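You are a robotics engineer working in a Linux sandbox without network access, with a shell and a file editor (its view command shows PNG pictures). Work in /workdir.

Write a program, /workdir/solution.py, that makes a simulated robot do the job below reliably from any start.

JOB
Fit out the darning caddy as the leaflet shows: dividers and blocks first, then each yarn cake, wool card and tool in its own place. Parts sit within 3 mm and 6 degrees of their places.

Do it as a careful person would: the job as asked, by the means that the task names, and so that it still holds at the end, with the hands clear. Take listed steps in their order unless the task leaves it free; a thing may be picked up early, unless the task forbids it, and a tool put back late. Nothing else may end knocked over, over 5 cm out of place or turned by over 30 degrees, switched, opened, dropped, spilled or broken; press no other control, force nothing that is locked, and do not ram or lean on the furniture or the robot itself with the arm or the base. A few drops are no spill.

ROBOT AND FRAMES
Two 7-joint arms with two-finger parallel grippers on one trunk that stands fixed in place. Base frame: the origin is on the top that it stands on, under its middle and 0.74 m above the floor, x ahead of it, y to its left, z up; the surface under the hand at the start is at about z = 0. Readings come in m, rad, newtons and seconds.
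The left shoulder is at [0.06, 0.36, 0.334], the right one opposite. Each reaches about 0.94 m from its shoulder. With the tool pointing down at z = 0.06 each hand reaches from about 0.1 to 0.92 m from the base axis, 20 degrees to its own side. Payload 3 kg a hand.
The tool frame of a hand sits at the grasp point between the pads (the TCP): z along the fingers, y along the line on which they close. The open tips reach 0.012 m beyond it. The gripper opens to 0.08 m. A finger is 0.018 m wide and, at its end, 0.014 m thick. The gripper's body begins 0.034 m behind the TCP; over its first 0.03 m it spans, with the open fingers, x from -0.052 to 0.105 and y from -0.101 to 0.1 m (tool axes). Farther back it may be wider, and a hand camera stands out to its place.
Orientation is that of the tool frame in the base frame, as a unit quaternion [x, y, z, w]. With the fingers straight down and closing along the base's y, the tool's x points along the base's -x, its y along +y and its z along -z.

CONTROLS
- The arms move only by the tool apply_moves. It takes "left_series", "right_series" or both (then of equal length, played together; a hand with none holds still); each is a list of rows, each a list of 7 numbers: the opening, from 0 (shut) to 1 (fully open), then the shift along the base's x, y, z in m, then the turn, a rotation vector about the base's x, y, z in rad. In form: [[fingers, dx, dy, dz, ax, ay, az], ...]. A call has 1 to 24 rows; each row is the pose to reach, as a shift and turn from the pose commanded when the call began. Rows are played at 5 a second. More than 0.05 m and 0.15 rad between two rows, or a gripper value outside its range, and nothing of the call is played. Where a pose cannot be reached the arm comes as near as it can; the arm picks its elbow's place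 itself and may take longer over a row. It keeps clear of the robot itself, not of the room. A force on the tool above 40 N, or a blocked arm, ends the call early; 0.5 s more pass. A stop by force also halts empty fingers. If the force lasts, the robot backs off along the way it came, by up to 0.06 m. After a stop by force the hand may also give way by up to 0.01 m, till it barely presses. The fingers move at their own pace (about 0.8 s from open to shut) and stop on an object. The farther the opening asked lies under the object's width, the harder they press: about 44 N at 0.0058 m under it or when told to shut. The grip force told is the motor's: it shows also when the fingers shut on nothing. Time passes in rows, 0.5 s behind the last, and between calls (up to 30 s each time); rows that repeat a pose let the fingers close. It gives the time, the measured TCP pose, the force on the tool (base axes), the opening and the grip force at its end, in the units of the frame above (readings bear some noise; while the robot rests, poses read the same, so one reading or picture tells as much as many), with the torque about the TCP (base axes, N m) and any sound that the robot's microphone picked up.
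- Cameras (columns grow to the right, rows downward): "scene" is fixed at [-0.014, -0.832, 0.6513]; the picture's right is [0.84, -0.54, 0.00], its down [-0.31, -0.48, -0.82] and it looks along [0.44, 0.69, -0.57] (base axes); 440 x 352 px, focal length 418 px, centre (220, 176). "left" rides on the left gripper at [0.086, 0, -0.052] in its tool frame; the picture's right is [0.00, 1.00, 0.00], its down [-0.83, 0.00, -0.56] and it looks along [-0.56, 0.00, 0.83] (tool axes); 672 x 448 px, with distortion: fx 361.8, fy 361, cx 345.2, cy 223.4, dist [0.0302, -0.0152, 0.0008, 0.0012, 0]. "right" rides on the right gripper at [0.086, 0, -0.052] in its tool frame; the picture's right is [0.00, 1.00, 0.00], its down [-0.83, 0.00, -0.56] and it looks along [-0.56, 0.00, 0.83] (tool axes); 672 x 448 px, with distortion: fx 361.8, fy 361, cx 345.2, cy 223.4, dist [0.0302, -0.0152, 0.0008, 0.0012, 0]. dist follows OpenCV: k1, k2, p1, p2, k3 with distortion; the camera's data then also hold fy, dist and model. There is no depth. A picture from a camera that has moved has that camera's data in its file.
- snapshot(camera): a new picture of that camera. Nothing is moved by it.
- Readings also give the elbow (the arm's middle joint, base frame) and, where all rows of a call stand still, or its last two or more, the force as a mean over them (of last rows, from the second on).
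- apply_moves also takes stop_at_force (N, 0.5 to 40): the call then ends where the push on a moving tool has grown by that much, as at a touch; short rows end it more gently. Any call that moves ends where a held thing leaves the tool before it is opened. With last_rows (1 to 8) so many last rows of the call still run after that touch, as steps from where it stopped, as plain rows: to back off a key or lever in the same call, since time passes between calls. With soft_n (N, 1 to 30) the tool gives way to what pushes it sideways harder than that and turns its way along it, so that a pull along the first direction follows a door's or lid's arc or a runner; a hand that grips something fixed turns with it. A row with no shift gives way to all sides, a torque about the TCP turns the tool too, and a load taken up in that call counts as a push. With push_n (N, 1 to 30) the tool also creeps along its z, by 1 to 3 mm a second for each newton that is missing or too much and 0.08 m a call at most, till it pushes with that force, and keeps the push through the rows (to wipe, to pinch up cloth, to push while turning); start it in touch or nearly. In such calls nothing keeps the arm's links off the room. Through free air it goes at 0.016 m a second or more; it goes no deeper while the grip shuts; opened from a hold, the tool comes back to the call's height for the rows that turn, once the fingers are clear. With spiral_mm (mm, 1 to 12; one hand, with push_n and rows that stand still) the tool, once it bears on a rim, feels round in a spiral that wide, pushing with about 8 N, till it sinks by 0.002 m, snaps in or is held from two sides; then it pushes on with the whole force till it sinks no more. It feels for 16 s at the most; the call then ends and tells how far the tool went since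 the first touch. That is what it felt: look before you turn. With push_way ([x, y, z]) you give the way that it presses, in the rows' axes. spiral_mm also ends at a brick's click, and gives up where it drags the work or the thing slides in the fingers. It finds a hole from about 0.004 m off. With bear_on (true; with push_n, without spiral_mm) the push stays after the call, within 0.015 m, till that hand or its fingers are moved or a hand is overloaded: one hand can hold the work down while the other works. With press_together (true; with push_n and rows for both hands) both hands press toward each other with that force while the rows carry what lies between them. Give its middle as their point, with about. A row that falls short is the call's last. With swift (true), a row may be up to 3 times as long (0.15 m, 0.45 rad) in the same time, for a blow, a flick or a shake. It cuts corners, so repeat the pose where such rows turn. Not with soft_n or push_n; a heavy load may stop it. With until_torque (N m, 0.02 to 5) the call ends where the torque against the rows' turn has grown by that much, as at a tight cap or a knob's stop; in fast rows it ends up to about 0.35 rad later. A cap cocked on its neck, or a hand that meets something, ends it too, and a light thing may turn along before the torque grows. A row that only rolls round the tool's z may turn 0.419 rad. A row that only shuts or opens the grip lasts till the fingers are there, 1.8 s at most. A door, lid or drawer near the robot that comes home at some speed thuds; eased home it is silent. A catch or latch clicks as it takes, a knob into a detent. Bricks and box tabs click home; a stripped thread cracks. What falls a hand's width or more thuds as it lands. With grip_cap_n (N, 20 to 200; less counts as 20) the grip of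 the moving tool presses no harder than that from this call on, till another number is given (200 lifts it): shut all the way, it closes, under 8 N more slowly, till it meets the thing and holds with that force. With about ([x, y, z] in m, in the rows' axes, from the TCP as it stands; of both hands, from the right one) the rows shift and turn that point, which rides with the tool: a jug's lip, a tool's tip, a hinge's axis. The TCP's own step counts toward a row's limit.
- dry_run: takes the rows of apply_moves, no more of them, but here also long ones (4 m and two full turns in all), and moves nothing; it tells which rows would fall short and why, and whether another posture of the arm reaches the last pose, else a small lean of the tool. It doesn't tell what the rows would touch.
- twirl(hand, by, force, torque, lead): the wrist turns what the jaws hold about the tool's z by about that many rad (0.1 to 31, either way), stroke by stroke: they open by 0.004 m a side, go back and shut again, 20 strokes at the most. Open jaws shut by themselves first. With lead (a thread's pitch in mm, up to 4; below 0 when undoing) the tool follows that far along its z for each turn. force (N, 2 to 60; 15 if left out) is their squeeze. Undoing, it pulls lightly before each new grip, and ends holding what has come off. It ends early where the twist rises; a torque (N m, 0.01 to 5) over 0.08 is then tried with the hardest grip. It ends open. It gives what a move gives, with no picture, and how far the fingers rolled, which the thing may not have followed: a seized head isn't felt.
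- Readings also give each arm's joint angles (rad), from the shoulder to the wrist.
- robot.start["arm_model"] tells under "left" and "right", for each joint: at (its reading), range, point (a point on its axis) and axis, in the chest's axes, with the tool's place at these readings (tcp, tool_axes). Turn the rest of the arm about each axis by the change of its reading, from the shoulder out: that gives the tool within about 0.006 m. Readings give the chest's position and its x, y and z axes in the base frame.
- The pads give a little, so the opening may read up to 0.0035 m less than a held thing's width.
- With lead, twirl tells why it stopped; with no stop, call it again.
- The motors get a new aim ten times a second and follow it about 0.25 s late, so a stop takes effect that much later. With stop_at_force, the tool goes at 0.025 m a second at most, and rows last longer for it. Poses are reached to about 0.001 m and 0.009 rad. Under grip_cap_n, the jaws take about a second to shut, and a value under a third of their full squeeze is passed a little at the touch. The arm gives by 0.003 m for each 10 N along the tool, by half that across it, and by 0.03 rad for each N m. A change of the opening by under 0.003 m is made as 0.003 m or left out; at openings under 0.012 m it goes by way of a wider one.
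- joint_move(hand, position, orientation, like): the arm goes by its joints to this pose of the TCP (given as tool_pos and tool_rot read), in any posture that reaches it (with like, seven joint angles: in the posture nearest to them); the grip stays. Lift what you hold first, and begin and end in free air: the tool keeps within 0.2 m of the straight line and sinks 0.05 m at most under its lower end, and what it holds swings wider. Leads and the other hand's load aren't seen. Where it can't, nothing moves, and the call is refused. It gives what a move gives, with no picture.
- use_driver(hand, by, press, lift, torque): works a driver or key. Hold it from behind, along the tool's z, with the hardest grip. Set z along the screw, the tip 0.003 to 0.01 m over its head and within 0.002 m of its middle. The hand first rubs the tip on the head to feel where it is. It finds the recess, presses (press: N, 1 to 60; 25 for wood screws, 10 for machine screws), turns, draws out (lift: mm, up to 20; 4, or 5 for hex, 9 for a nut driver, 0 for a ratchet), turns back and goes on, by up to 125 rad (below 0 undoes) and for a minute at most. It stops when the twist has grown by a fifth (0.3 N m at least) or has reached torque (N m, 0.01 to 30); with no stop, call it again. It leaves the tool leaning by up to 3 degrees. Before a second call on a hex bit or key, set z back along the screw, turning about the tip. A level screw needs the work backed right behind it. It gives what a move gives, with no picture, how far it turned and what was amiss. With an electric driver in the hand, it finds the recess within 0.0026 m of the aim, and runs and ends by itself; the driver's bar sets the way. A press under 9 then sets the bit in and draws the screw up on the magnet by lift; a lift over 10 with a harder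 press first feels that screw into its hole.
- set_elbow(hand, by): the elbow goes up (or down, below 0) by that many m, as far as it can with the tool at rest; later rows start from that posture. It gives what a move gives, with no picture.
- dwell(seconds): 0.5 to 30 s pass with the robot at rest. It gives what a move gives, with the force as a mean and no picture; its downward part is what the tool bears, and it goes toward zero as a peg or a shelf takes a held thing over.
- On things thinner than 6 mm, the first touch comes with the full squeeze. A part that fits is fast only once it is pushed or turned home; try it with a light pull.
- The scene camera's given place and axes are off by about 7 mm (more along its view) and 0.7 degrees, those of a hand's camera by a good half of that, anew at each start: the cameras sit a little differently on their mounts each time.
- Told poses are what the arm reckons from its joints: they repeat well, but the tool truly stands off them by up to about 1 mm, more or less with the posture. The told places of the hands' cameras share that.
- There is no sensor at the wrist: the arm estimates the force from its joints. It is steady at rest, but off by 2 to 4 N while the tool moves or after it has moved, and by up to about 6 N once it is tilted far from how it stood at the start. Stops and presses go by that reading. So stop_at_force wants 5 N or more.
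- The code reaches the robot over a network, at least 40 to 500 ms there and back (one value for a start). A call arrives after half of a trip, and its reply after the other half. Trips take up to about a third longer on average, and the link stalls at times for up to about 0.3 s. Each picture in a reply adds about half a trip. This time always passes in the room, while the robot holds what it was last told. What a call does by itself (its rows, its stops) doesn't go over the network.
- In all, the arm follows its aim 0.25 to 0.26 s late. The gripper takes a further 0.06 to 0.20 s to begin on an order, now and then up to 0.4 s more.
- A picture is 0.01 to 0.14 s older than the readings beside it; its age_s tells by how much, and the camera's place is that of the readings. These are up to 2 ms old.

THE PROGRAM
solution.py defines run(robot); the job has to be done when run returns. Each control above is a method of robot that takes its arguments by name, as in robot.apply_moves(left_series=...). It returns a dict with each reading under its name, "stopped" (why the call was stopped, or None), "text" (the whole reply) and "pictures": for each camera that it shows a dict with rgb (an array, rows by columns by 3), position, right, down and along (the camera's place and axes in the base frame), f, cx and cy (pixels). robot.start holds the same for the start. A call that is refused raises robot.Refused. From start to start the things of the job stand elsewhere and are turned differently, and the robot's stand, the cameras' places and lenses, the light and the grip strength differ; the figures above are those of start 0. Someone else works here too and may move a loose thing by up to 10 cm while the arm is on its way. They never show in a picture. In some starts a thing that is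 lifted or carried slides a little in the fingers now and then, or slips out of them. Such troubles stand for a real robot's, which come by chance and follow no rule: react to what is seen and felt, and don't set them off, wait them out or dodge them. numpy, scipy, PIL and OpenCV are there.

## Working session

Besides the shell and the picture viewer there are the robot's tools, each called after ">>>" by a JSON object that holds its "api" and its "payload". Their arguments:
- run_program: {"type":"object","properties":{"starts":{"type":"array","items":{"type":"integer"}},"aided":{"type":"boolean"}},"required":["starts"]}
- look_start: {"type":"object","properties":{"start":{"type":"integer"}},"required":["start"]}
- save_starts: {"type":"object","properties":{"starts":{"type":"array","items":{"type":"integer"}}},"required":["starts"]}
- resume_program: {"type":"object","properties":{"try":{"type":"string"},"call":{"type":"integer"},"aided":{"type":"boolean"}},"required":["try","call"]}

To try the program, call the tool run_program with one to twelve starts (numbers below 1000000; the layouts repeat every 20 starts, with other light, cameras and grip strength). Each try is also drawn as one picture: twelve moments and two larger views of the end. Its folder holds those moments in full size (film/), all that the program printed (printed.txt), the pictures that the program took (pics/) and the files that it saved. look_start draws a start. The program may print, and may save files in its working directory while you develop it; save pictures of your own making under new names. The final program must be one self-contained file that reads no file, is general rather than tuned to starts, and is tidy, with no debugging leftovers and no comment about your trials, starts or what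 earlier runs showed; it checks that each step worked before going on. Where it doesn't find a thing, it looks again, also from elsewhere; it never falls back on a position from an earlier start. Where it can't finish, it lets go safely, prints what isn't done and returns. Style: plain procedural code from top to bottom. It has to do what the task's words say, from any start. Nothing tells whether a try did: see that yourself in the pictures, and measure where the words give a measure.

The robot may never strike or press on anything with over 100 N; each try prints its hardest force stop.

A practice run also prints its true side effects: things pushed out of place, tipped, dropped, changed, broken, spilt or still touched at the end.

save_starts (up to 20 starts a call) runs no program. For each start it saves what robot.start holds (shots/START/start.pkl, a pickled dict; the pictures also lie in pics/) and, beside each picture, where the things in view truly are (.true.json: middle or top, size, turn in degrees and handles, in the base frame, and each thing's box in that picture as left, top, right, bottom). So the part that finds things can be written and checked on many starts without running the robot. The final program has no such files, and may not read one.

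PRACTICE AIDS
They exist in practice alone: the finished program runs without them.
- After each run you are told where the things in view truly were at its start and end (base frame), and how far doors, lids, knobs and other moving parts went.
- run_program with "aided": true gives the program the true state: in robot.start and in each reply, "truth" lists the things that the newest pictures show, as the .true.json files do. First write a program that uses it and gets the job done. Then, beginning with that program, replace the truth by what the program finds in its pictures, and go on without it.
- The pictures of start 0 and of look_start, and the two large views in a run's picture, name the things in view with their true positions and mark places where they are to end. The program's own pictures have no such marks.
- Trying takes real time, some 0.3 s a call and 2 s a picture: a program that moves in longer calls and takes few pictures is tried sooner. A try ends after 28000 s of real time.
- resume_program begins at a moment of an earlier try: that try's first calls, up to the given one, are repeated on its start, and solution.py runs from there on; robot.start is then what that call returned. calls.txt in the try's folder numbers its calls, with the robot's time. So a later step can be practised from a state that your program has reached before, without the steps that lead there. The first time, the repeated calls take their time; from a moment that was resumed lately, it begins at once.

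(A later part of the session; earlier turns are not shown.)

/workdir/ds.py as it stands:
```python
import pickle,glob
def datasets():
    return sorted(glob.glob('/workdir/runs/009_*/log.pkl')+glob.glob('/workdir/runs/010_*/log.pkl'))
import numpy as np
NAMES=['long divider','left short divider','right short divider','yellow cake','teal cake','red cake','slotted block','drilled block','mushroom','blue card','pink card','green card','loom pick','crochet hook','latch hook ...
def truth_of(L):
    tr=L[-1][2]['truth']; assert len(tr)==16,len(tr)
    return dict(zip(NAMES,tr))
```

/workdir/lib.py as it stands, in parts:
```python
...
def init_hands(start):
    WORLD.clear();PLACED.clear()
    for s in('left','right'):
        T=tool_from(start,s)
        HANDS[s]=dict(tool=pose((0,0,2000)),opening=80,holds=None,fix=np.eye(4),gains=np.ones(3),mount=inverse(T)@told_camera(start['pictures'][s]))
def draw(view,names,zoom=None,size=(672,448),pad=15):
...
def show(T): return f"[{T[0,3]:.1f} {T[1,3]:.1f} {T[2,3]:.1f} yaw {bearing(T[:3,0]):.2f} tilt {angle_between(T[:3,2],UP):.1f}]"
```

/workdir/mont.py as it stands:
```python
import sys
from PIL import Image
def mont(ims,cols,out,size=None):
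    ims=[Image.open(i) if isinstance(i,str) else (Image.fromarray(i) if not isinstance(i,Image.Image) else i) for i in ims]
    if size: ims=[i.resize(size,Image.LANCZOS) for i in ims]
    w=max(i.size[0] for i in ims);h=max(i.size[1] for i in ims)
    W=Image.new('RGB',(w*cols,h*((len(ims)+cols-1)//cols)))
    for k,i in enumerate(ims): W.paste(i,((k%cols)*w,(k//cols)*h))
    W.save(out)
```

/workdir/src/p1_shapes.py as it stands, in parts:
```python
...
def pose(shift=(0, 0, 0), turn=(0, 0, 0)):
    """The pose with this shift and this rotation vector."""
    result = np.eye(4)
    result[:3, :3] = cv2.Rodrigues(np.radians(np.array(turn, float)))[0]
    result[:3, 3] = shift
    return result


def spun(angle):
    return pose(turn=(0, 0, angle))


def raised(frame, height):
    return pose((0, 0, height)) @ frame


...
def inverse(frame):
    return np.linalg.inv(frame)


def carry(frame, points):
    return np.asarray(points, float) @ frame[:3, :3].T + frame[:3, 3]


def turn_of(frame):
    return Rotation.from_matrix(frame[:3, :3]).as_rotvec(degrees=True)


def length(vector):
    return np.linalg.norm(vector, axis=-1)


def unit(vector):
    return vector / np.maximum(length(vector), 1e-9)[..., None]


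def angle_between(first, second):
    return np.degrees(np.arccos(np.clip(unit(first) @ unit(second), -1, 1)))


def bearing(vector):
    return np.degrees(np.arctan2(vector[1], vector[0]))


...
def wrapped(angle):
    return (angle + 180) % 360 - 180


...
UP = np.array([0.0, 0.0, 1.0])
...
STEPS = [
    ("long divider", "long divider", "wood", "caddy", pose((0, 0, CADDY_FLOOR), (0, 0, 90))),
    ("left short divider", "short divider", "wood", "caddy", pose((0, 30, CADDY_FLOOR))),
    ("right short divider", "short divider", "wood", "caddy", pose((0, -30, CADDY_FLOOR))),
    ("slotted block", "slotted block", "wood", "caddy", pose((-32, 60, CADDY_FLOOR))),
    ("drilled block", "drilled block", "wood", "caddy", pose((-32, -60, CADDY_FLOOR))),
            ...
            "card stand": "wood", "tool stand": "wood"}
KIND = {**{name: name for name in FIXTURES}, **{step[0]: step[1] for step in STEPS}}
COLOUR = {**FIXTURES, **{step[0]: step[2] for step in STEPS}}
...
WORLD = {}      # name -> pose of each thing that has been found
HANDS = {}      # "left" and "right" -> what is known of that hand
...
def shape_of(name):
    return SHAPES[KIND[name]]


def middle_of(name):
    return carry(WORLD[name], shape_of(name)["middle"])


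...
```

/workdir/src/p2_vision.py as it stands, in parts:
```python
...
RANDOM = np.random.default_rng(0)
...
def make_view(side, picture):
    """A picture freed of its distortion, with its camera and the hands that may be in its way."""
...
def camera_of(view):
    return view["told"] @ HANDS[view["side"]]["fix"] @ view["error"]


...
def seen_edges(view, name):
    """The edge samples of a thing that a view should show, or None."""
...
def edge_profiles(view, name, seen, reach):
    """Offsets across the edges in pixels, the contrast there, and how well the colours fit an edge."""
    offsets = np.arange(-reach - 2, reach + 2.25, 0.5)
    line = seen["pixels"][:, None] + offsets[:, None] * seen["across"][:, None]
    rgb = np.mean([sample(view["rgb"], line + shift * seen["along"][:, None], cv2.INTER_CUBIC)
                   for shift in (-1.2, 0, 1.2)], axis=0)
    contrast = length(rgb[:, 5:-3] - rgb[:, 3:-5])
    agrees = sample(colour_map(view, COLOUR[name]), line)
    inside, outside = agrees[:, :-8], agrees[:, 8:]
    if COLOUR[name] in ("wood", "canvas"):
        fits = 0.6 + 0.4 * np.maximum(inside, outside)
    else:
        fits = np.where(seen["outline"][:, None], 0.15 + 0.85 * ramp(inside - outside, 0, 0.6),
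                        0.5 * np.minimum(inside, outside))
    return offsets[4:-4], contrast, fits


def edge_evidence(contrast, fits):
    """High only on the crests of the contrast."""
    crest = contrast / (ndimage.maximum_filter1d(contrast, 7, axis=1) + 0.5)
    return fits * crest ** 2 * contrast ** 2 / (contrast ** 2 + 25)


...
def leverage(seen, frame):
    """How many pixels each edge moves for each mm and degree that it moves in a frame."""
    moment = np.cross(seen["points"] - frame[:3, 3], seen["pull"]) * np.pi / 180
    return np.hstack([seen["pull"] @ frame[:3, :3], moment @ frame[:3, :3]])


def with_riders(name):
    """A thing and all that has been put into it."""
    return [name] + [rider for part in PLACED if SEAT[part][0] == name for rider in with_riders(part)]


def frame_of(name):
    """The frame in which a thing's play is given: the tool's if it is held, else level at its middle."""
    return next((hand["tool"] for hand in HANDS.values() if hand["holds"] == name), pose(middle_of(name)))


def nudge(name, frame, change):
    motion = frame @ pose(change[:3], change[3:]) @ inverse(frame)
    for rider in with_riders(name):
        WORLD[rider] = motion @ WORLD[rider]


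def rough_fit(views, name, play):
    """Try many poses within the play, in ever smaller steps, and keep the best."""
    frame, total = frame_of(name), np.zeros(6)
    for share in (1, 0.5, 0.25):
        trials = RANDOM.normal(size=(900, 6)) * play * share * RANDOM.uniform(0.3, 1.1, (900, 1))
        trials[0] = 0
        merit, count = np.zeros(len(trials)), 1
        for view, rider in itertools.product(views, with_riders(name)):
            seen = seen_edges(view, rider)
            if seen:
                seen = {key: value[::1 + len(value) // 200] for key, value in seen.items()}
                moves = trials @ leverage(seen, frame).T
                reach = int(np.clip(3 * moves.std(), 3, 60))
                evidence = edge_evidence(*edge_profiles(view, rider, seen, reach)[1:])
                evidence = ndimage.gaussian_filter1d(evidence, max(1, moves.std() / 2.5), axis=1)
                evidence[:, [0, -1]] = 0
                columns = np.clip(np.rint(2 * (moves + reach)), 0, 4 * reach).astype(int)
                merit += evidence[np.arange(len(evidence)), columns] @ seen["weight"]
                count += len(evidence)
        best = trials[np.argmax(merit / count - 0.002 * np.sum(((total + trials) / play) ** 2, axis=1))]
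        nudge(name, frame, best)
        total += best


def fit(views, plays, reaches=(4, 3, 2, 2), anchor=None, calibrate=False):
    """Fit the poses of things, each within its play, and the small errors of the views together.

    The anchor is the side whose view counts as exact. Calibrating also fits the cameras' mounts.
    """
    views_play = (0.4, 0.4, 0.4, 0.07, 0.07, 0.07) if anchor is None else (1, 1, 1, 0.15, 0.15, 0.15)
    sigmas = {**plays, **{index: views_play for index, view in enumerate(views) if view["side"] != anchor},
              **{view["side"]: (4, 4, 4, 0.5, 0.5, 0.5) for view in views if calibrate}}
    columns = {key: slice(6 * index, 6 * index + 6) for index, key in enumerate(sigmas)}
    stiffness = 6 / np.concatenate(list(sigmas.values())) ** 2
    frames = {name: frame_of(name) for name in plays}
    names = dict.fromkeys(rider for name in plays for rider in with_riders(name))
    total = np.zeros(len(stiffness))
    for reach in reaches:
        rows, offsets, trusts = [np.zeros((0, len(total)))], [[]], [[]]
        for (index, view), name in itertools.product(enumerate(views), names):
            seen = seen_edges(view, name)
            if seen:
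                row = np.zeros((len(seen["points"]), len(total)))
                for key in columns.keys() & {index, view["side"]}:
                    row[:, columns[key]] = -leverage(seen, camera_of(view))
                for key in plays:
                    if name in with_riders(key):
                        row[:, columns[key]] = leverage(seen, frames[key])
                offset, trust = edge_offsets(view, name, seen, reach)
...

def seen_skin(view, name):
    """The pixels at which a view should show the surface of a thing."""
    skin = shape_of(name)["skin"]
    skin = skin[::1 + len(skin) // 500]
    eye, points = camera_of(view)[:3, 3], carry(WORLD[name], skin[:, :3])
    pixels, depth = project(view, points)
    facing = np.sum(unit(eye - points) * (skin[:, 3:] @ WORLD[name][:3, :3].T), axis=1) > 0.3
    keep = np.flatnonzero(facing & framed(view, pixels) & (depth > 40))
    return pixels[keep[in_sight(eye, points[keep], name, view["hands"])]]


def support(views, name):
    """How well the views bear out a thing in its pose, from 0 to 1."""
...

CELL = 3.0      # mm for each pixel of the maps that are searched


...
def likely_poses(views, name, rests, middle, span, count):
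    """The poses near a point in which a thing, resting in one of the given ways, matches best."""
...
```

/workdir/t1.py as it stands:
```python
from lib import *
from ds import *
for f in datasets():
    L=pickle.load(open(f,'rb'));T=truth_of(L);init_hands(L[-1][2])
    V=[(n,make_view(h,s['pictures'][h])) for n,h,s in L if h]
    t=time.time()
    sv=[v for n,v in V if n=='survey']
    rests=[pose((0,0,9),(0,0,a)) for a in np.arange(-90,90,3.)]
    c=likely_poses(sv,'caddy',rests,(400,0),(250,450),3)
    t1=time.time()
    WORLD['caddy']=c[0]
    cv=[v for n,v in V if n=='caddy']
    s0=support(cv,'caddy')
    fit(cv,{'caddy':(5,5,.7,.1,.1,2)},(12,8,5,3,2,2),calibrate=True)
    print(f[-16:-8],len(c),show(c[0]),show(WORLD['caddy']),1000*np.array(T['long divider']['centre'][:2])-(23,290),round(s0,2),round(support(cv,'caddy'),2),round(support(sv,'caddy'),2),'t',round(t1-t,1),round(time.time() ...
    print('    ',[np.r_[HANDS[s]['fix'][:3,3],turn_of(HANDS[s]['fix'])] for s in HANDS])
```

```bash
cd /workdir; python3 - <<'E'
s=open('src/p2_vision.py').read()
s=s.replace('''    total = np.zeros(len(stiffness))
    for reach''','''    total = np.zeros(len(stiffness))
    for key in columns.keys() - plays.keys():
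        error = HANDS[key]["fix"] if key in HANDS else views[key]["error"]
        total[columns[key]] = *error[:3, 3], *turn_of(error)
    for reach''')
s=s.replace('''def seen_skin(''','''def align_view(view, name, play):
    """Blame on the view, not on the thing, what keeps the two from agreeing."""
    known, before = dict(WORLD), camera_of(view)
    rough_fit([view], name, play)
    fit([view], {name: play}, anchor=view["side"])
    view["error"] = view["error"] @ inverse(before) @ known[name] @ inverse(WORLD[name]) @ before
    WORLD.update(known)


def seen_skin(''')
open('src/p2_vision.py','w').write(s)
s=open('t1.py').read()
s=s.replace("    fit(cv,{'caddy':(5,5,.7,.1,.1,2)},(12,8,5,3,2,2),calibrate=True)","    for v in cv: align_view(v,'caddy',(5,5,4,.5,.5,1.5))\n    fit(cv,{'caddy':(20,20,.7,.1,.1,5)},(3,3,2,2),calibrate=True)")
s=s.replace("for s in HANDS])","for s in HANDS], 'err',np.abs([np.r_[v['error'][:3,3],turn_of(v['error'])] for v in cv]).max(0))")
open('t1.py','w').write(s)
E
python3 t1.py
```

```text
_start12 1 [360.0 18.0 9.0 yaw 0.00 tilt 0.0] [355.8 20.0 9.3 yaw -0.01 tilt 0.0] [355.  20.] 0.4 0.92 0.92 t 0.9 0.5
     [array([ 0.49, -3.99, -0.56, -0.09, -0.08,  0.16]), array([ 0.62, -1.78, -1.88,  0.15,  0.08,  0.06])] err [0.52 0.75 0.46 0.09 0.07 0.02]
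_start14 1 [303.0 18.0 9.0 yaw 0.00 tilt 0.0] [305.0 20.5 9.3 yaw 0.12 tilt 0.0] [305.  20.] 0.4 0.92 0.86 t 0.8 0.6
     [array([-1.13, -1.03, -1.56, -0.41,  0.34,  0.07]), array([-2.23, -0.08, -0.91,  0.01, -0.17,  0.17])] err [0.57 0.35 0.22 0.04 0.08 0.01]
9_start3 2 [354.0 78.0 9.0 yaw 0.00 tilt 0.0] [354.4 70.5 9.1 yaw 0.02 tilt 0.0] [355.  70.] 0.42 0.89 0.94 t 0.8 0.5
     [array([-6.11,  2.77, -5.43, -0.23, -0.46,  0.18]), array([-0.64, -0.55,  0.77,  0.  ,  0.41,  0.15])] err [0.49 0.71 0.44 0.09 0.06 0.01]
_start20 1 [360.0 -81.0 9.0 yaw 0.00 tilt 0.0] [356.9 -81.8 8.4 yaw -0.15 tilt 0.0] [355. -80.] 0.41 0.76 0.66 t 0.8 0.5
     [array([ 2.96, -1.18, -1.16,  0.2 , -0.22,  0.03]), array([-0.91,  0.07,  6.47,  0.22, -0.05, -0.07])] err [1.05 1.93 0.6  0.25 0.14 0.  ]
_start25 3 [300.0 -21.0 9.0 yaw 0.00 tilt 0.0] [303.3 -24.4 9.2 yaw -0.35 tilt 0.1] [305. -30.] 0.38 0.73 0.65 t 0.8 0.5
     [array([-0.25,  0.41,  2.32,  0.17,  0.05, -0.02]), array([ 1.21,  2.04,  3.55, -0.2 , -0.55, -0.15])] err [1.56 0.77 0.52 0.09 0.19 0.01]
_start26 1 [306.0 -30.0 9.0 yaw 0.00 tilt 0.0] [305.6 -30.4 9.1 yaw -0.28 tilt 0.0] [305. -30.] 0.51 0.93 0.85 t 0.8 0.5
     [array([ 1.58,  0.18, -3.19, -0.28,  0.06,  0.32]), array([-0.88,  0.48,  3.45,  0.02, -0.08, -0.19])] err [0.79 0.58 0.44 0.07 0.11 0.01]
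_start28 1 [354.0 72.0 9.0 yaw 0.00 tilt 0.0] [354.7 69.5 8.8 yaw -0.02 tilt 0.0] [355.  70.] 0.38 0.91 0.93 t 0.8 0.6
     [array([ 2.32,  0.42, -6.59,  0.11,  0.06, -0.18]), array([-4.18,  1.82, -2.28,  0.01, -0.12,  0.16])] err [0.43 0.35 0.3  0.04 0.06 0.01]
_start29 1 [354.0 18.0 9.0 yaw 0.00 tilt 0.0] [355.6 20.2 9.3 yaw -0.32 tilt 0.0] [355.  20.] 0.42 0.87 0.92 t 0.8 0.5
     [array([ 0.74,  0.52,  3.14, -0.18, -0.16, -0.11]), array([ 5.1 , -1.31, -3.9 , -0.03,  0.01,  0.03])] err [0.65 0.47 0.2  0.07 0.09 0.01]
_start37 2 [303.0 114.0 9.0 yaw 0.00 tilt 0.0] [305.3 119.0 9.0 yaw -0.03 tilt 0.1] [305. 120.] 0.26 0.85 0.86 t 0.9 0.5
     [array([-2.29,  0.75,  2.81,  0.08, -0.11, -0.39]), array([0.59, 0.6 , 0.79, 0.01, 0.17, 0.39])] err [0.49 0.54 0.43 0.06 0.07 0.01]
_start41 3 [306.0 -30.0 9.0 yaw 0.00 tilt 0.0] [304.5 -30.4 9.1 yaw 0.42 tilt 0.0] [305. -30.] 0.32 0.9 0.72 t 0.8 0.5
     [array([-2.98, -0.61, -2.94,  0.53, -0.26, -0.04]), array([-1.28, -2.16,  1.78,  0.07, -0.06,  0.13])] err [0.32 0.52 0.32 0.06 0.04 0.01]
```

```bash
cd /workdir; python3 - <<'E'
s=open('src/p2_vision.py').read()
a=s.index('def rough_fit');b=s.index('def fit(')
s=s[:a]+'''def rough_fit(views, name, play):
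    """Breed poses within the play from those that match best, and keep the very best."""
    frame, total, play = frame_of(name), np.zeros(6), np.array(play, float)
    for share in (1, 0.3):
        tables = []
        for view, rider in itertools.product(views, with_riders(name)):
            seen = seen_edges(view, rider)
            if seen:
                seen = {key: value[::1 + len(value) // 200] for key, value in seen.items()}
                levers = leverage(seen, frame)
                spread = np.sqrt(np.mean(np.sum((levers * play * share) ** 2, axis=1)))
                reach = int(np.clip(3.5 * spread, 4, 70))
                evidence = edge_evidence(*edge_profiles(view, rider, seen, reach)[1:]) * seen["weight"][:, None]
                evidence = ndimage.gaussian_filter1d(evidence, max(1, spread / 3), axis=1)
                evidence[:, [0, -1]] = 0
                tables.append((levers, reach, evidence))
        if not tables:
            return
        best = np.zeros((1, 6))
        for _ in range(9):
            jumps = RANDOM.normal(size=(250, 6)) * (RANDOM.random((250, 6)) < 0.45)
            jumps *= play * share * RANDOM.choice((0.15, 0.4, 1, 1.5), (250, 1))
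            trials = np.vstack([best, RANDOM.choice(best, 250) + jumps])
            merit = sum(evidence[np.arange(len(evidence)),
                                 np.clip(2 * (trials @ levers.T + reach) + 0.5, 0, 4 * reach).astype(int)].sum(axis=1)
                        for levers, reach, evidence in tables)
            merit = merit * np.exp(-0.01 * np.sum(((total + trials) / play) ** 2, axis=1))
            best = trials[np.argsort(-merit)[:15]]
        nudge(name, frame, best[0])
        total += best[0]


'''+s[b:]
s=s.replace("fits = 0.6 + 0.4 * np.maximum(inside, outside)","fits = 0.3 + 0.7 * np.where(seen[\"outline\"][:, None], inside, np.maximum(inside, outside))")
open('src/p2_vision.py','w').write(s)
s=open('t1.py').read()
s=s.replace("cv=[v for n,v in V if n=='caddy']","cv=[v for n,v in V if n in('caddy','survey')]")
open('t1.py','w').write(s)
E
python3 t1.py
```

```text
_start12 1 [360.0 18.0 9.0 yaw 0.00 tilt 0.0] [355.8 20.0 9.3 yaw 0.02 tilt 0.0] [355.  20.] 0.53 0.93 0.93 t 0.8 0.7
     [array([ 0.3 , -4.14, -0.6 , -0.15, -0.04,  0.13]), array([ 0.98, -1.83, -1.91,  0.14,  0.  ,  0.04])] err [0.52 0.78 0.45 0.1  0.08 0.02]
_start14 1 [303.0 18.0 9.0 yaw 0.00 tilt 0.0] [305.0 20.5 9.4 yaw -0.02 tilt 0.0] [305.  20.] 0.51 0.92 0.92 t 0.7 0.7
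     [array([-1.13, -1.03, -1.67, -0.43,  0.37,  0.21]), array([-1.97, -0.44, -0.94, -0.1 , -0.25,  0.29])] err [0.66 0.4  0.16 0.05 0.09 0.01]
9_start3 1 [354.0 78.0 9.0 yaw 0.00 tilt 0.0] [354.7 69.8 9.1 yaw 0.05 tilt 0.0] [355.  70.] 0.45 0.94 0.94 t 0.7 0.6
     [array([-5.95,  2.93, -5.25, -0.24, -0.54,  0.15]), array([-1.92, -0.53,  0.95, -0.01,  0.47,  0.15])] err [0.93 0.51 0.38 0.06 0.13 0.02]
_start20 2 [360.0 -81.0 9.0 yaw 0.00 tilt 0.0] [354.4 -80.7 9.2 yaw -0.12 tilt 0.0] [355. -80.] 0.47 0.93 0.93 t 0.7 0.6
     [array([ 1.27, -2.63, -2.59,  0.24,  0.06,  0.04]), array([ 1.86,  1.98,  6.67, -0.25, -0.35, -0.15])] err [0.66 0.7  0.35 0.1  0.1  0.01]
_start25 3 [300.0 -33.0 9.0 yaw 0.00 tilt 0.0] [304.9 -29.3 9.5 yaw 0.10 tilt 0.1] [305. -30.] 0.44 0.91 0.92 t 0.7 0.7
     [array([ 2.13,  0.7 ,  2.21,  0.03,  0.46, -0.39]), array([-1.81,  2.51,  3.53, -0.31, -0.81, -0.64])] err [0.38 0.42 0.27 0.05 0.07 0.02]
_start26 2 [306.0 -30.0 9.0 yaw 0.00 tilt 0.0] [305.6 -30.4 9.1 yaw 0.01 tilt 0.0] [305. -30.] 0.51 0.93 0.93 t 0.7 0.7
     [array([ 1.03, -0.02, -3.09, -0.33,  0.16,  0.03]), array([-0.51,  0.41,  3.56,  0.04, -0.15, -0.49])] err [0.85 0.59 0.46 0.08 0.12 0.02]
_start28 1 [354.0 72.0 9.0 yaw 0.00 tilt 0.0] [354.6 69.5 8.8 yaw -0.04 tilt 0.0] [355.  70.] 0.44 0.92 0.92 t 0.7 0.6
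     [array([ 2.49,  0.4 , -6.57,  0.12,  0.01, -0.19]), array([-4.03,  1.63, -2.24, -0.04, -0.13,  0.19])] err [0.46 0.38 0.34 0.05 0.06 0.02]
_start29 2 [354.0 21.0 9.0 yaw 0.00 tilt 0.0] [355.4 20.8 9.5 yaw -0.06 tilt 0.0] [355.  20.] 0.45 0.93 0.94 t 0.7 0.7
     [array([ 0.41,  0.22,  2.94, -0.23, -0.04, -0.36]), array([ 5.7 , -1.86, -4.11, -0.13,  0.04, -0.22])] err [0.93 0.51 0.27 0.06 0.13 0.02]
_start37 2 [303.0 126.0 9.0 yaw 0.00 tilt 0.0] [305.1 119.4 8.8 yaw 0.01 tilt 0.0] [305. 120.] 0.41 0.92 0.91 t 0.7 0.7
     [array([-3.  ,  0.66,  2.87,  0.13, -0.16, -0.45]), array([ 0.62,  0.55,  1.03, -0.01,  0.22,  0.37])] err [0.72 0.45 0.37 0.06 0.1  0.01]
_start41 2 [306.0 -27.0 9.0 yaw 0.00 tilt 0.0] [304.5 -30.4 9.1 yaw -0.04 tilt 0.0] [305. -30.] 0.39 0.91 0.93 t 0.8 0.7
     [array([-2.95, -0.55, -2.88,  0.56, -0.26,  0.43]), array([-0.59, -2.48,  1.87, -0.  , -0.2 ,  0.58])] err [0.35 0.49 0.36 0.07 0.08 0.02]
```

```bash
cd /workdir; python3 - <<'E'
s=open('src/p2_vision.py').read()
s=s.replace('''def fit(views, plays, reaches=(4, 3, 2, 2), anchor=None, calibrate=False):''','''def fit(views, plays, exact=("left", "right"), reaches=(4, 3, 2, 2), calibrate=False):''')
s=s.replace('''    The anchor is the side whose view counts as exact. Calibrating also fits the cameras' mounts.''','''    The views of the sides named as exact stay as they are. Calibrating also fits the cameras' mounts.''')
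s=s.replace('''if anchor is None else (1,''','''if calibrate else (1,''').replace('''if view["side"] != anchor}''','''if view["side"] not in exact}''')
s=s.replace('''fit([view], {name: play}, anchor=view["side"])''','''fit([view], {name: play})''')
s+='''

def resting(name, tilts, floors, yaws=None):
    """The poses over the origin in which a thing lies on a floor, tipped by one of the tilts."""
    shape, rests = shape_of(name), []
    for tilt, floor in itertools.product(tilts, floors):
        tipped = pose(turn=tilt) @ pose(-shape["middle"])
        tipped = raised(tipped, floor - carry(tipped, shape["cloud"])[:, 2].min())
        step = np.clip(300 / length(carry(tipped, shape["cloud"])[:, :2]).max(), 3, 15)
        if KIND[name] in ROUND and not any(tilt):
            turns = [0]
        else:
            turns = np.arange(0, 360, step) if any(tilt) else np.arange(-90, 90, step)
        rests += [spun(yaw) @ tipped for yaw in (turns if yaws is None else yaws)]
    return rests


def refine(views, name, play):
    rough_fit(views, name, play)
    fit(views, {name: play})
    return support(views, name)


def best_of(views, name, frames, play):
    """Refine each of the poses and keep the best; gives its support."""
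    results = []
    for frame in frames:
        WORLD[name] = frame
        results.append((refine(views, name, play), WORLD[name]))
    score, WORLD[name] = max(results, key=lambda result: result[0])
    return score


def locate(views, name, rests, middle, span, play):
    """Search for a thing round a point; it is in the world model afterwards only if it was found."""
    WORLD.pop(name, None)
    frames = likely_poses(views, name, rests, middle, span, 4)
    score = best_of(views, name, frames, play) if frames else 0
    if score and KIND[name] == "drilled block":
        score = best_of(views, name, [WORLD[name] @ spun(yaw) for yaw in (0, 90, 180, 270)], (1, 1, 1, 1, 1, 1))
    if score < SURE:
        WORLD.pop(name, None)
    return score
'''
s=s.replace("CELL = 3.0      # mm for each pixel of the maps that are searched","CELL = 3.0      # mm for each pixel of the maps that are searched\nSURE = 0.1      # the support from which a thing counts as seen")
open('src/p2_vision.py','w').write(s)
s=open('src/p1_shapes.py').read()
s=s.replace('''KIND = {''','''ROUND = ("cake", "mushroom", "tool", "needle case")
KIND = {''')
open('src/p1_shapes.py','w').write(s)
E
cat > t2.py <<'E'
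from lib import *
from ds import *
out=[];keep={}
for f in datasets():
    L=pickle.load(open(f,'rb'));T=truth_of(L);init_hands(L[-1][2])
    V=[(n,make_view(h,s['pictures'][h])) for n,h,s in L if h]
    t=time.time()
    sv=[v for n,v in V if n=='survey'];cv=[v for n,v in V if n in('caddy','survey')]
    WORLD['caddy']=likely_poses(sv,'caddy',resting('caddy',[(0,0,0)],[9]),(400,0),(250,450),3)[0]
    for v in cv: align_view(v,'caddy',(5,5,4,.5,.5,1.5))
    fit(cv,{'caddy':(20,20,.7,.1,.1,5)},(),(3,3,2,2),calibrate=True)
    for v in cv: v.pop('field',0)
    C=WORLD['caddy'][:2,3];U=[(0,0,0)];sc={}
    flat=(3,3,.7,.2,.2,2)
    sc['board']=locate(sv,'board',resting('board',U,[0],np.arange(-6,6.1,1.5)),C,(120,200),(3,3,.5,.05,.05,1))
    sc['leaflet']=locate(sv,'leaflet',resting('leaflet',[(0,-55,0)],[0],range(-12,13,3)),(650,0),(200,400),(4,4,1,.2,1,1.5))
    sc['tray']=locate(sv,'tray',resting('tray',U,[0],range(-12,13,3)),(400,600),(200,250),(4,4,1,.2,.2,2))
    for n in('rack','card stand','tool stand'): sc[n]=locate(sv,n,resting(n,U,[9]),C+(30,0),(200,450),flat)
    for n in('slotted block','drilled block'): sc[n]=locate(cv,n,resting(n,U,[9]),(450,0),(280,620),(2,2,2,1,1,4))
    for n in('red cake','teal cake','yellow cake'): sc[n]=locate(sv,n,resting(n,U+[(0,90,0)],[4]),(450,0),(280,620),(3,3,4,8,8,8))
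    n='mushroom'; sc[n]=locate(sv,n,resting(n,U+[(0,102,0),(0,20,0)],[4]),(450,0),(280,620),(3,3,4,8,8,8))
    for n,k,*_ in STEPS:
        st={'long divider':'rack','short divider':'rack','card':'card stand','tool':'tool stand','needle case':'tool stand'}.get(k)
        if st and st in WORLD: sc[n]=locate(sv,n,resting(n,U,[13]),WORLD[st][:2,3],(60,100),(2,2,.7,1.5,1.5,2))
    line=f[-16:-8]+f' t={time.time()-t:.0f} '
    for n in sc:
        e=''
        if n in T and n in WORLD:
            e=min(length(middle_of(n)-1000*np.array(T[m]['centre'])) for m in T if KIND[m]==KIND[n]); e=f'/{e:.1f}'
        line+=f"{n[:2]}{n.split()[-1][:2]} {sc[n]:.2f}{e}  "
    print(line); print('   ',[show(WORLD[n]) for n in('board','leaflet','tray') if n in WORLD],'dr yaw',round(wrapped(bearing(WORLD['drilled block'][:3,0])-T['drilled block']['yaw'])), [(round(angle_between(WORLD[n][:3,2],UP)),T[n]['tilt']) for n in('yellow cake','teal cake','red cake','mushroom') if n in WORLD])
    out+=[draw(sv[i],list(WORLD)) for i in(4,1)]
    keep[f]=(dict(WORLD),{s:dict(h) for s,h in HANDS.items()},[v['error'] for n,v in V])
mont(out[:6],2,'v/a.png');pickle.dump(keep,open('keep.pkl','wb'))
E
python3 t2.py
```

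```text
_start12 t=14 bobo 0.94  lele 0.74  trtr 0.47  rara 0.85  cast 0.91  tost 0.95  slbl 0.94/105.5  drbl 0.93/374.7  reca 0.81/0.8  teca 0.87/118.0  yeca 0.78/2.0  mumu 0.67/108.7  lodi 0.83/0.5  ledi 0.00  ridi 0.00  grca 0.00  pica 0.00  blca 0.00  laho 0.00  crho 0.00  lopi 0.00  neca 0.00  
    ['[385.9 20.6 -1.7 yaw 0.03 tilt 0.0]', '[581.3 20.8 1.7 yaw 0.06 tilt 55.0]', '[395.5 593.1 -0.1 yaw -0.44 tilt 0.2]'] dr yaw -133 [(13, 18), (2, 0), (1, 0), (2, 3)]
_start14 t=14 bobo 0.92  lele 0.72  trtr 0.42  rara 0.82  cast 0.94  tost 0.89  slbl 0.94/0.8  drbl 0.94/0.9  reca 0.87/0.8  teca 0.88/0.8  yeca 0.32/184.5  mumu 0.58/5.7  lodi 0.88/0.4  ledi 0.00  ridi 0.00  grca 0.00  pica 0.00  blca 0.00  laho 0.00  crho 0.00  lopi 0.04  neca 0.00  
    ['[333.9 20.1 0.3 yaw 0.02 tilt 0.0]', '[533.7 20.4 2.9 yaw -0.63 tilt 54.4]', '[321.8 626.4 0.3 yaw 3.06 tilt 0.2]'] dr yaw 90 [(13, 90), (2, 0), (2, 0), (19, 23)]
9_start3 t=15 bobo 0.90  lele 0.77  trtr 0.48  rara 0.86  cast 0.92  tost 0.96  slbl 0.94/0.4  drbl 0.90/0.4  reca 0.86/0.7  teca 0.88/1.1  yeca 0.82/1.8  mumu 0.62/3.6  lodi 0.81/0.7  ledi 0.00  ridi 0.00  grca 0.00  pica 0.00  blca 0.00  laho 0.00  crho 0.00  lopi 0.00  neca 0.00  
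    ['[385.4 69.1 -1.3 yaw 0.03 tilt 0.0]', '[579.7 71.5 1.9 yaw 0.14 tilt 55.1]', '[354.1 680.8 -1.4 yaw 0.16 tilt 0.2]'] dr yaw 90 [(3, 0), (3, 0), (2, 0), (106, 102)]
_start20 t=15 bobo 0.87  lele 0.73  trtr 0.28  rara 0.85  cast 0.94  tost 0.96  slbl 0.94/1.1  drbl 0.92/1.3  reca 0.87/0.9  teca 0.87/1.9  yeca 0.86/1.2  mumu 0.74/2.0  lodi 0.90/0.7  ledi 0.00  ridi 0.00  grca 0.00  pica 0.00  blca 0.00  laho 0.00  crho 0.00  lopi 0.00  neca 0.00  
    ['[384.5 -81.4 -2.1 yaw -0.11 tilt 0.0]', '[587.7 -126.7 1.6 yaw 0.33 tilt 55.2]', '[440.3 498.0 0.6 yaw -0.11 tilt 0.0]'] dr yaw 90 [(2, 0), (3, 0), (2, 0), (3, 0)]
_start25 t=14 bobo 0.78  lele 0.60  trtr 0.28  rara 0.82  cast 0.94  tost 0.87  slbl 0.94/1.3  drbl 0.90/1.5  reca 0.78/1.0  teca 0.81/1.8  yeca 0.73/2.1  mumu 0.50/7.2  lodi 0.88/1.1  ledi 0.00  ridi 0.00  grca 0.00  pica 0.00  blca 0.00  laho 0.00  crho 0.00  lopi 0.00  neca 0.00  
    ['[333.6 -29.2 -0.1 yaw 0.10 tilt 0.0]', '[534.3 1.6 2.1 yaw 0.82 tilt 55.0]', '[350.1 584.4 -0.5 yaw 0.22 tilt 0.1]'] dr yaw 90 [(2, 0), (0, 0), (2, 0), (19, 21)]
_start26 t=13 bobo 0.85  lele 0.78  trtr 0.53  rara 0.86  cast 0.95  tost 0.84  slbl 0.95/0.8  drbl 0.94/0.8  reca 0.85/1.4  teca 0.90/1.3  yeca 0.80/2.1  mumu 0.52/3.8  lodi 0.86/0.6  ledi 0.00  ridi 0.00  grca 0.00  pica 0.00  blca 0.00  laho 0.00  crho 0.00  lopi 0.00  neca 0.00  
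    ['[334.4 -30.2 0.2 yaw -0.02 tilt 0.0]', '[530.4 -31.3 2.1 yaw -0.03 tilt 55.0]', '[350.2 579.9 -1.5 yaw -0.06 tilt 0.2]'] dr yaw 90 [(2, 0), (1, 0), (1, 0), (1, 0)]
_start28 t=13 bobo 0.88  lele 0.64  trtr 0.41  rara 0.82  cast 0.93  tost 0.95  slbl 0.94/0.7  drbl 0.92/0.7  reca 0.88/0.7  teca 0.84/0.6  yeca 0.86/0.4  mumu 0.60/4.3  lodi 0.95/0.6  ledi 0.00  ridi 0.00  grca 0.00  pica 0.00  blca 0.00  laho 0.00  crho 0.00  lopi 0.00  neca 0.00  
    ['[384.9 69.3 -1.8 yaw -0.08 tilt 0.0]', '[579.2 70.8 2.5 yaw 0.06 tilt 55.0]', '[399.9 677.8 -0.7 yaw 0.10 tilt 0.1]'] dr yaw 90 [(2, 0), (2, 0), (2, 0), (106, 102)]
_start29 t=14 bobo 0.95  lele 0.74  trtr 0.54  rara 0.85  cast 0.94  tost 0.95  slbl 0.95/1.2  drbl 0.94/1.2  reca 0.85/1.3  teca 0.87/2.7  yeca 0.92/1.0  mumu 0.71/2.9  lodi 0.94/0.7  ledi 0.00  ridi 0.00  grca 0.00  pica 0.00  blca 0.00  laho 0.01  crho 0.00  lopi 0.00  neca 0.00  
    ['[385.5 20.1 -2.0 yaw -0.06 tilt 0.0]', '[586.6 4.1 2.1 yaw -1.24 tilt 54.8]', '[368.6 630.9 0.5 yaw 0.21 tilt 0.5]'] dr yaw 90 [(2, 0), (3, 0), (1, 0), (1, 0)]
_start37 t=14 bobo 0.62  lele 0.58  trtr 0.34  rara 0.81  cast 0.95  tost 0.87  slbl 0.95/0.6  drbl 0.92/0.7  reca 0.75/0.8  teca 0.74/3.6  yeca 0.64/1.5  mumu 0.60/3.9  lodi 0.51/38.4  ledi 0.55/31.6  ridi 0.00  grca 0.00  pica 0.00  blca 0.00  laho 0.02  crho 0.00  lopi 0.00  neca 0.00  
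    ['[334.1 119.0 -0.7 yaw 0.05 tilt 0.0]', '[529.8 124.1 1.5 yaw 0.02 tilt 55.0]', '[465.4 453.9 -0.7 yaw -0.17 tilt 0.1]'] dr yaw 90 [(1, 0), (4, 0), (0, 0), (1, 0)]
_start41 t=13 bobo 0.91  lele 0.71  trtr 0.39  rara 0.82  cast 0.93  tost 0.77  slbl 0.92/0.8  drbl 0.91/0.8  reca 0.84/1.7  teca 0.80/2.6  yeca 0.92/1.2  mumu 0.72/3.6  lodi 0.85/0.5  ledi 0.00  ridi 0.00  grca 0.00  pica 0.00  blca 0.00  laho 0.00  crho 0.00  lopi 0.09  neca 0.00  
    ['[333.1 -30.3 -0.2 yaw -0.08 tilt 0.0]', '[535.2 -31.9 2.5 yaw 0.55 tilt 54.7]', '[349.6 579.1 -0.7 yaw -0.50 tilt 0.2]'] dr yaw 90 [(1, 0), (0, 0), (2, 0), (2, 0)]
```

View /workdir/v/a.png

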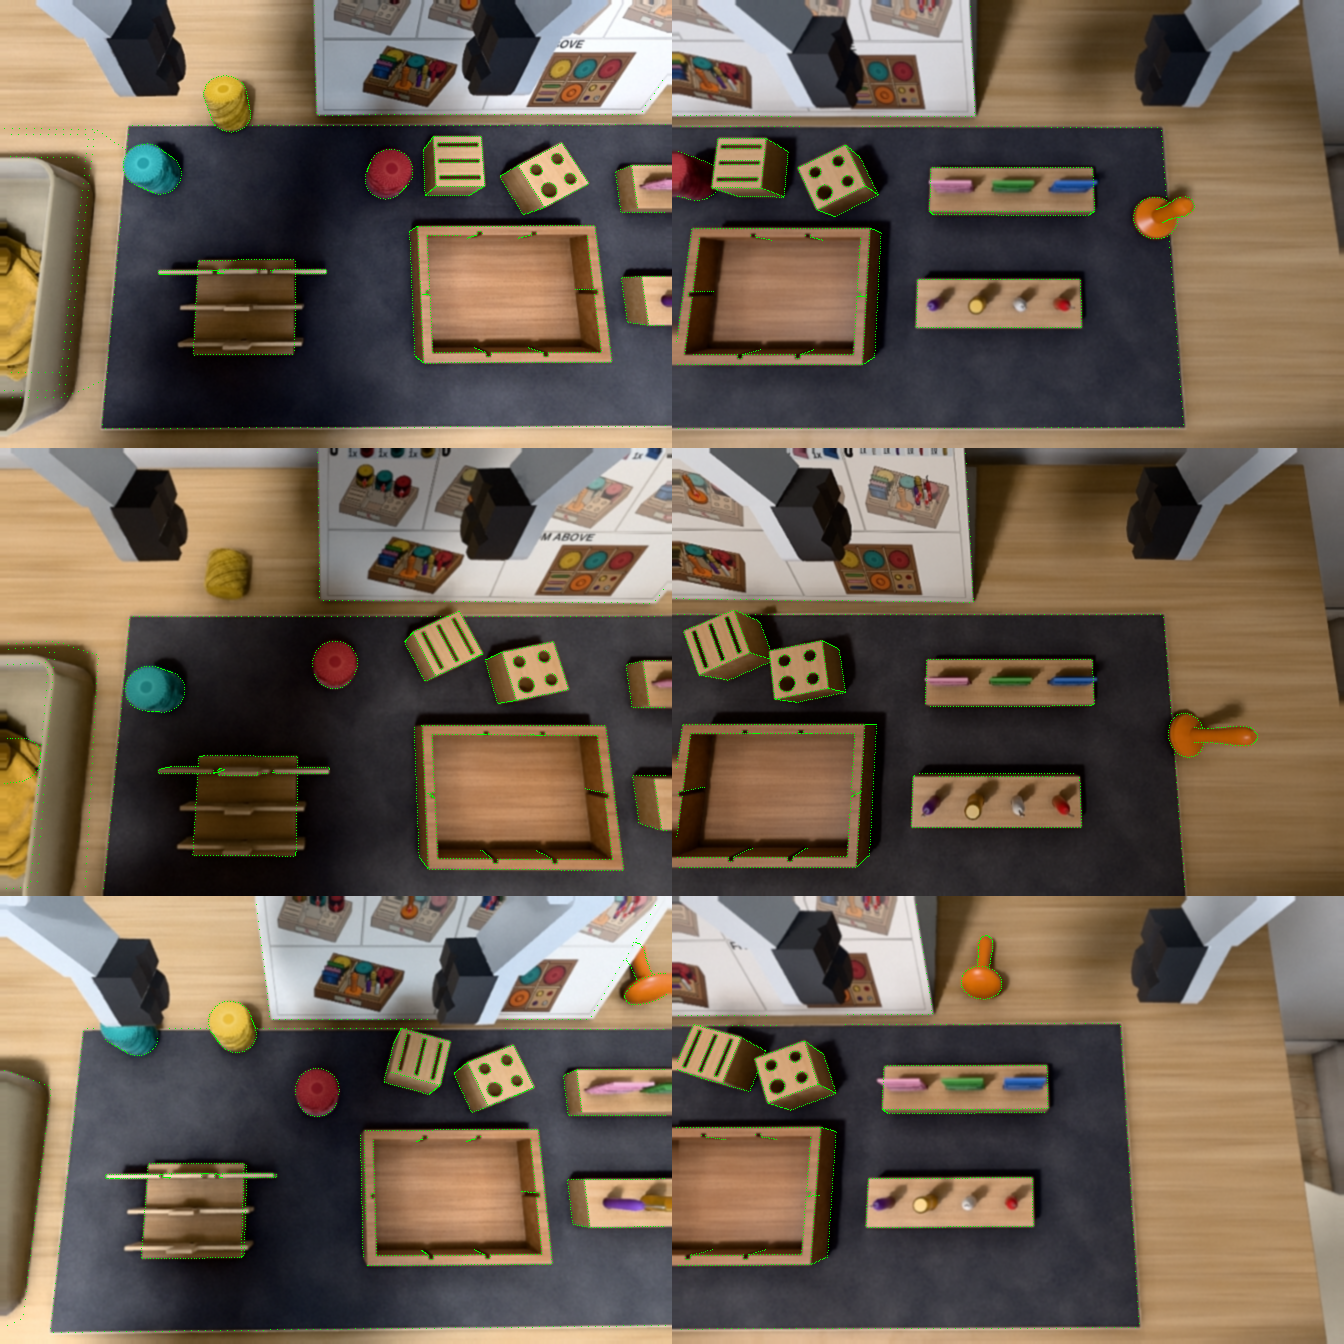

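```bash
cd /workdir; python3 -c "
from ds import *
L=pickle.load(open('runs/009_start12/log.pkl','rb'))
print([(t['name'][:8],t['centre']) for t in L[-1][2]['truth']][3:10])
for n,h,s in L[:-1]:
  for t in s['truth']:
    if 'basket' in t['name'] or 'jumper' in t['name']: print(t)
import json,glob
seen=set()
for f in glob.glob('shots/*/pics/*.true.json')+glob.glob('shots/*/*.true.json'):
  d=json.load(open(f)); d=d if isinstance(d,list) else d.get('things',d)
  for t in d:
    if isinstance(t,dict) and t['name'] not in seen: seen.add(t['name']); print(t['name'],t.get('size'))
" | cut -c1-420 | head -30
```

```text
[('yarn cak', [0.581, 0.337, 0.029]), ('yarn cak', [0.49, 0.146, 0.033]), ('slotted ', [0.5, 0.07, 0.031]), ('drilled ', [0.484, -0.034, 0.031]), ('small da', [0.444, -0.406, 0.051]), ('darning ', [0.474, -0.301, 0.044]), ('darning ', [0.474, -0.169, 0.044])]
long divider [0.183, 0.004, 0.052]
short divider [0.131, 0.004, 0.05]
yarn cake [0.049, 0.049, 0.048]
slotted block [0.054, 0.058, 0.044]
drilled block [0.054, 0.058, 0.044]
small darning mushroom [0.05, 0.05, 0.084]
darning wool card [0.044, 0.007, 0.062]
short loom pick [0.012, 0.012, 0.09]
short crochet hook [0.012, 0.012, 0.09]
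latch hook [0.012, 0.012, 0.09]
needle case [0.016, 0.016, 0.073]
caddy leaflet [0.42, 0.193, 0.265]
card stand [0.19, 0.052, 0.024]
```

```bash
cd /workdir; cat >> ds.py <<'E'
def truth_of(L):
    tr={}
    for n,h,s in L:
        for t in s['truth']: tr[(t['name'],round(t['centre'][0],2),round(t['centre'][1],2))]=t
    kinds={'yarn cake':'cake','small darning mushroom':'mushroom','darning wool card':'card','short loom pick':'tool','short crochet hook':'tool','latch hook':'tool'}
    return [(kinds.get(t['name'],t['name']),1000*np.array(t['centre']),t) for t in tr.values()]
E
cat >> lib.py <<'E'
def load(f):
    L=pickle.load(open(f,'rb'));init_hands(L[-1][2]);W,H,E=pickle.load(open('/workdir/keep.pkl','rb'))[f]
    WORLD.update(W);HANDS.update(H)
    V=[(n,make_view(h,s['pictures'][h])) for n,h,s in L if h]
    for (n,v),e in zip(V,E): v['error']=e
    return L,V
def plane_pic(view,origin,u,w,size,res):
    """picture in the plane origin+u*col*res+w*row*res"""
    P=np.vstack([np.column_stack([np.array(u)*res,np.array(w)*res,origin]),[0,0,1]])
    H=view['lens']@inverse(camera_of(view))[:3]@P
    return np.clip(cv2.warpPerspective(view['rgb'],H,size,flags=cv2.INTER_CUBIC|cv2.WARP_INVERSE_MAP),0,255).astype(np.uint8)
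E
cat > t3.py <<'E'
from lib import *
from ds import *
ims=[]
for k,i in((2,8),(6,8),(5,8)):
    L,V=load(datasets()[k]);c=middle_of('tray')
    im=plane_pic(V[i][1],(c[0]+200,c[1]+200,70),(0,-1,0),(-1,0,0),(600,600),400/600)
    for a in range(0,600,30): im[a,::4]=(0,255,0) if a!=300 else (255,0,0);im[::4,a]=(0,255,0) if a!=300 else (255,0,0)
    ims.append(im)
for k,i in((6,0),(6,1),(2,1)):
    L,V=load(datasets()[k]);v=V[i][1]
    t=[t for kk,c,t in truth_of(L) if kk=='mushroom'][0];c=1000*np.array(t['centre']);print(t,show(WORLD['mushroom']),middle_of('mushroom'))
    a=WORLD['mushroom'][:3,2];a=unit(a*(1,1,0))*np.sin(np.radians(102))+UP*np.cos(np.radians(102))
    eye=camera_of(v)[:3,3];s=unit(np.cross(a,eye-c));print('view angle to axis',angle_between(a,eye-c))
    im=plane_pic(v,c+a*58-s*50,s,-a,(600,600),1/6)
    for q in range(0,600,30): im[(q+18),::4]=(0,255,0);im[::4,q]=(0,255,0)
    ims.append(im)
mont(ims,3,'v/a.png')
E
python3 t3.py | cut -c1-300
```

```text
{'name': 'small darning mushroom', 'centre': [0.453, -0.452, 0.017], 'size': [0.05, 0.05, 0.084], 'yaw': -47.0, 'tilt': 102, 'foot_top_z': [-0.021, 0.055]} [451.2 -415.1 26.5 yaw 99.49 tilt 106.4] [ 451.88 -455.4    14.63]
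view angle to axis 101.53193654905404
{'name': 'small darning mushroom', 'centre': [0.453, -0.452, 0.017], 'size': [0.05, 0.05, 0.084], 'yaw': -47.0, 'tilt': 102, 'foot_top_z': [-0.021, 0.055]} [451.2 -415.1 26.5 yaw 99.49 tilt 106.4] [ 451.88 -455.4    14.63]
view angle to axis 129.58870162028262
{'name': 'small darning mushroom', 'centre': [0.642, -0.204, 0.017], 'size': [0.05, 0.05, 0.084], 'yaw': 68.0, 'tilt': 102, 'foot_top_z': [-0.026, 0.06]} [604.2 -202.9 26.3 yaw 175.47 tilt 105.5] [ 644.59 -205.62   15.07]
view angle to axis 134.38115443490452
```

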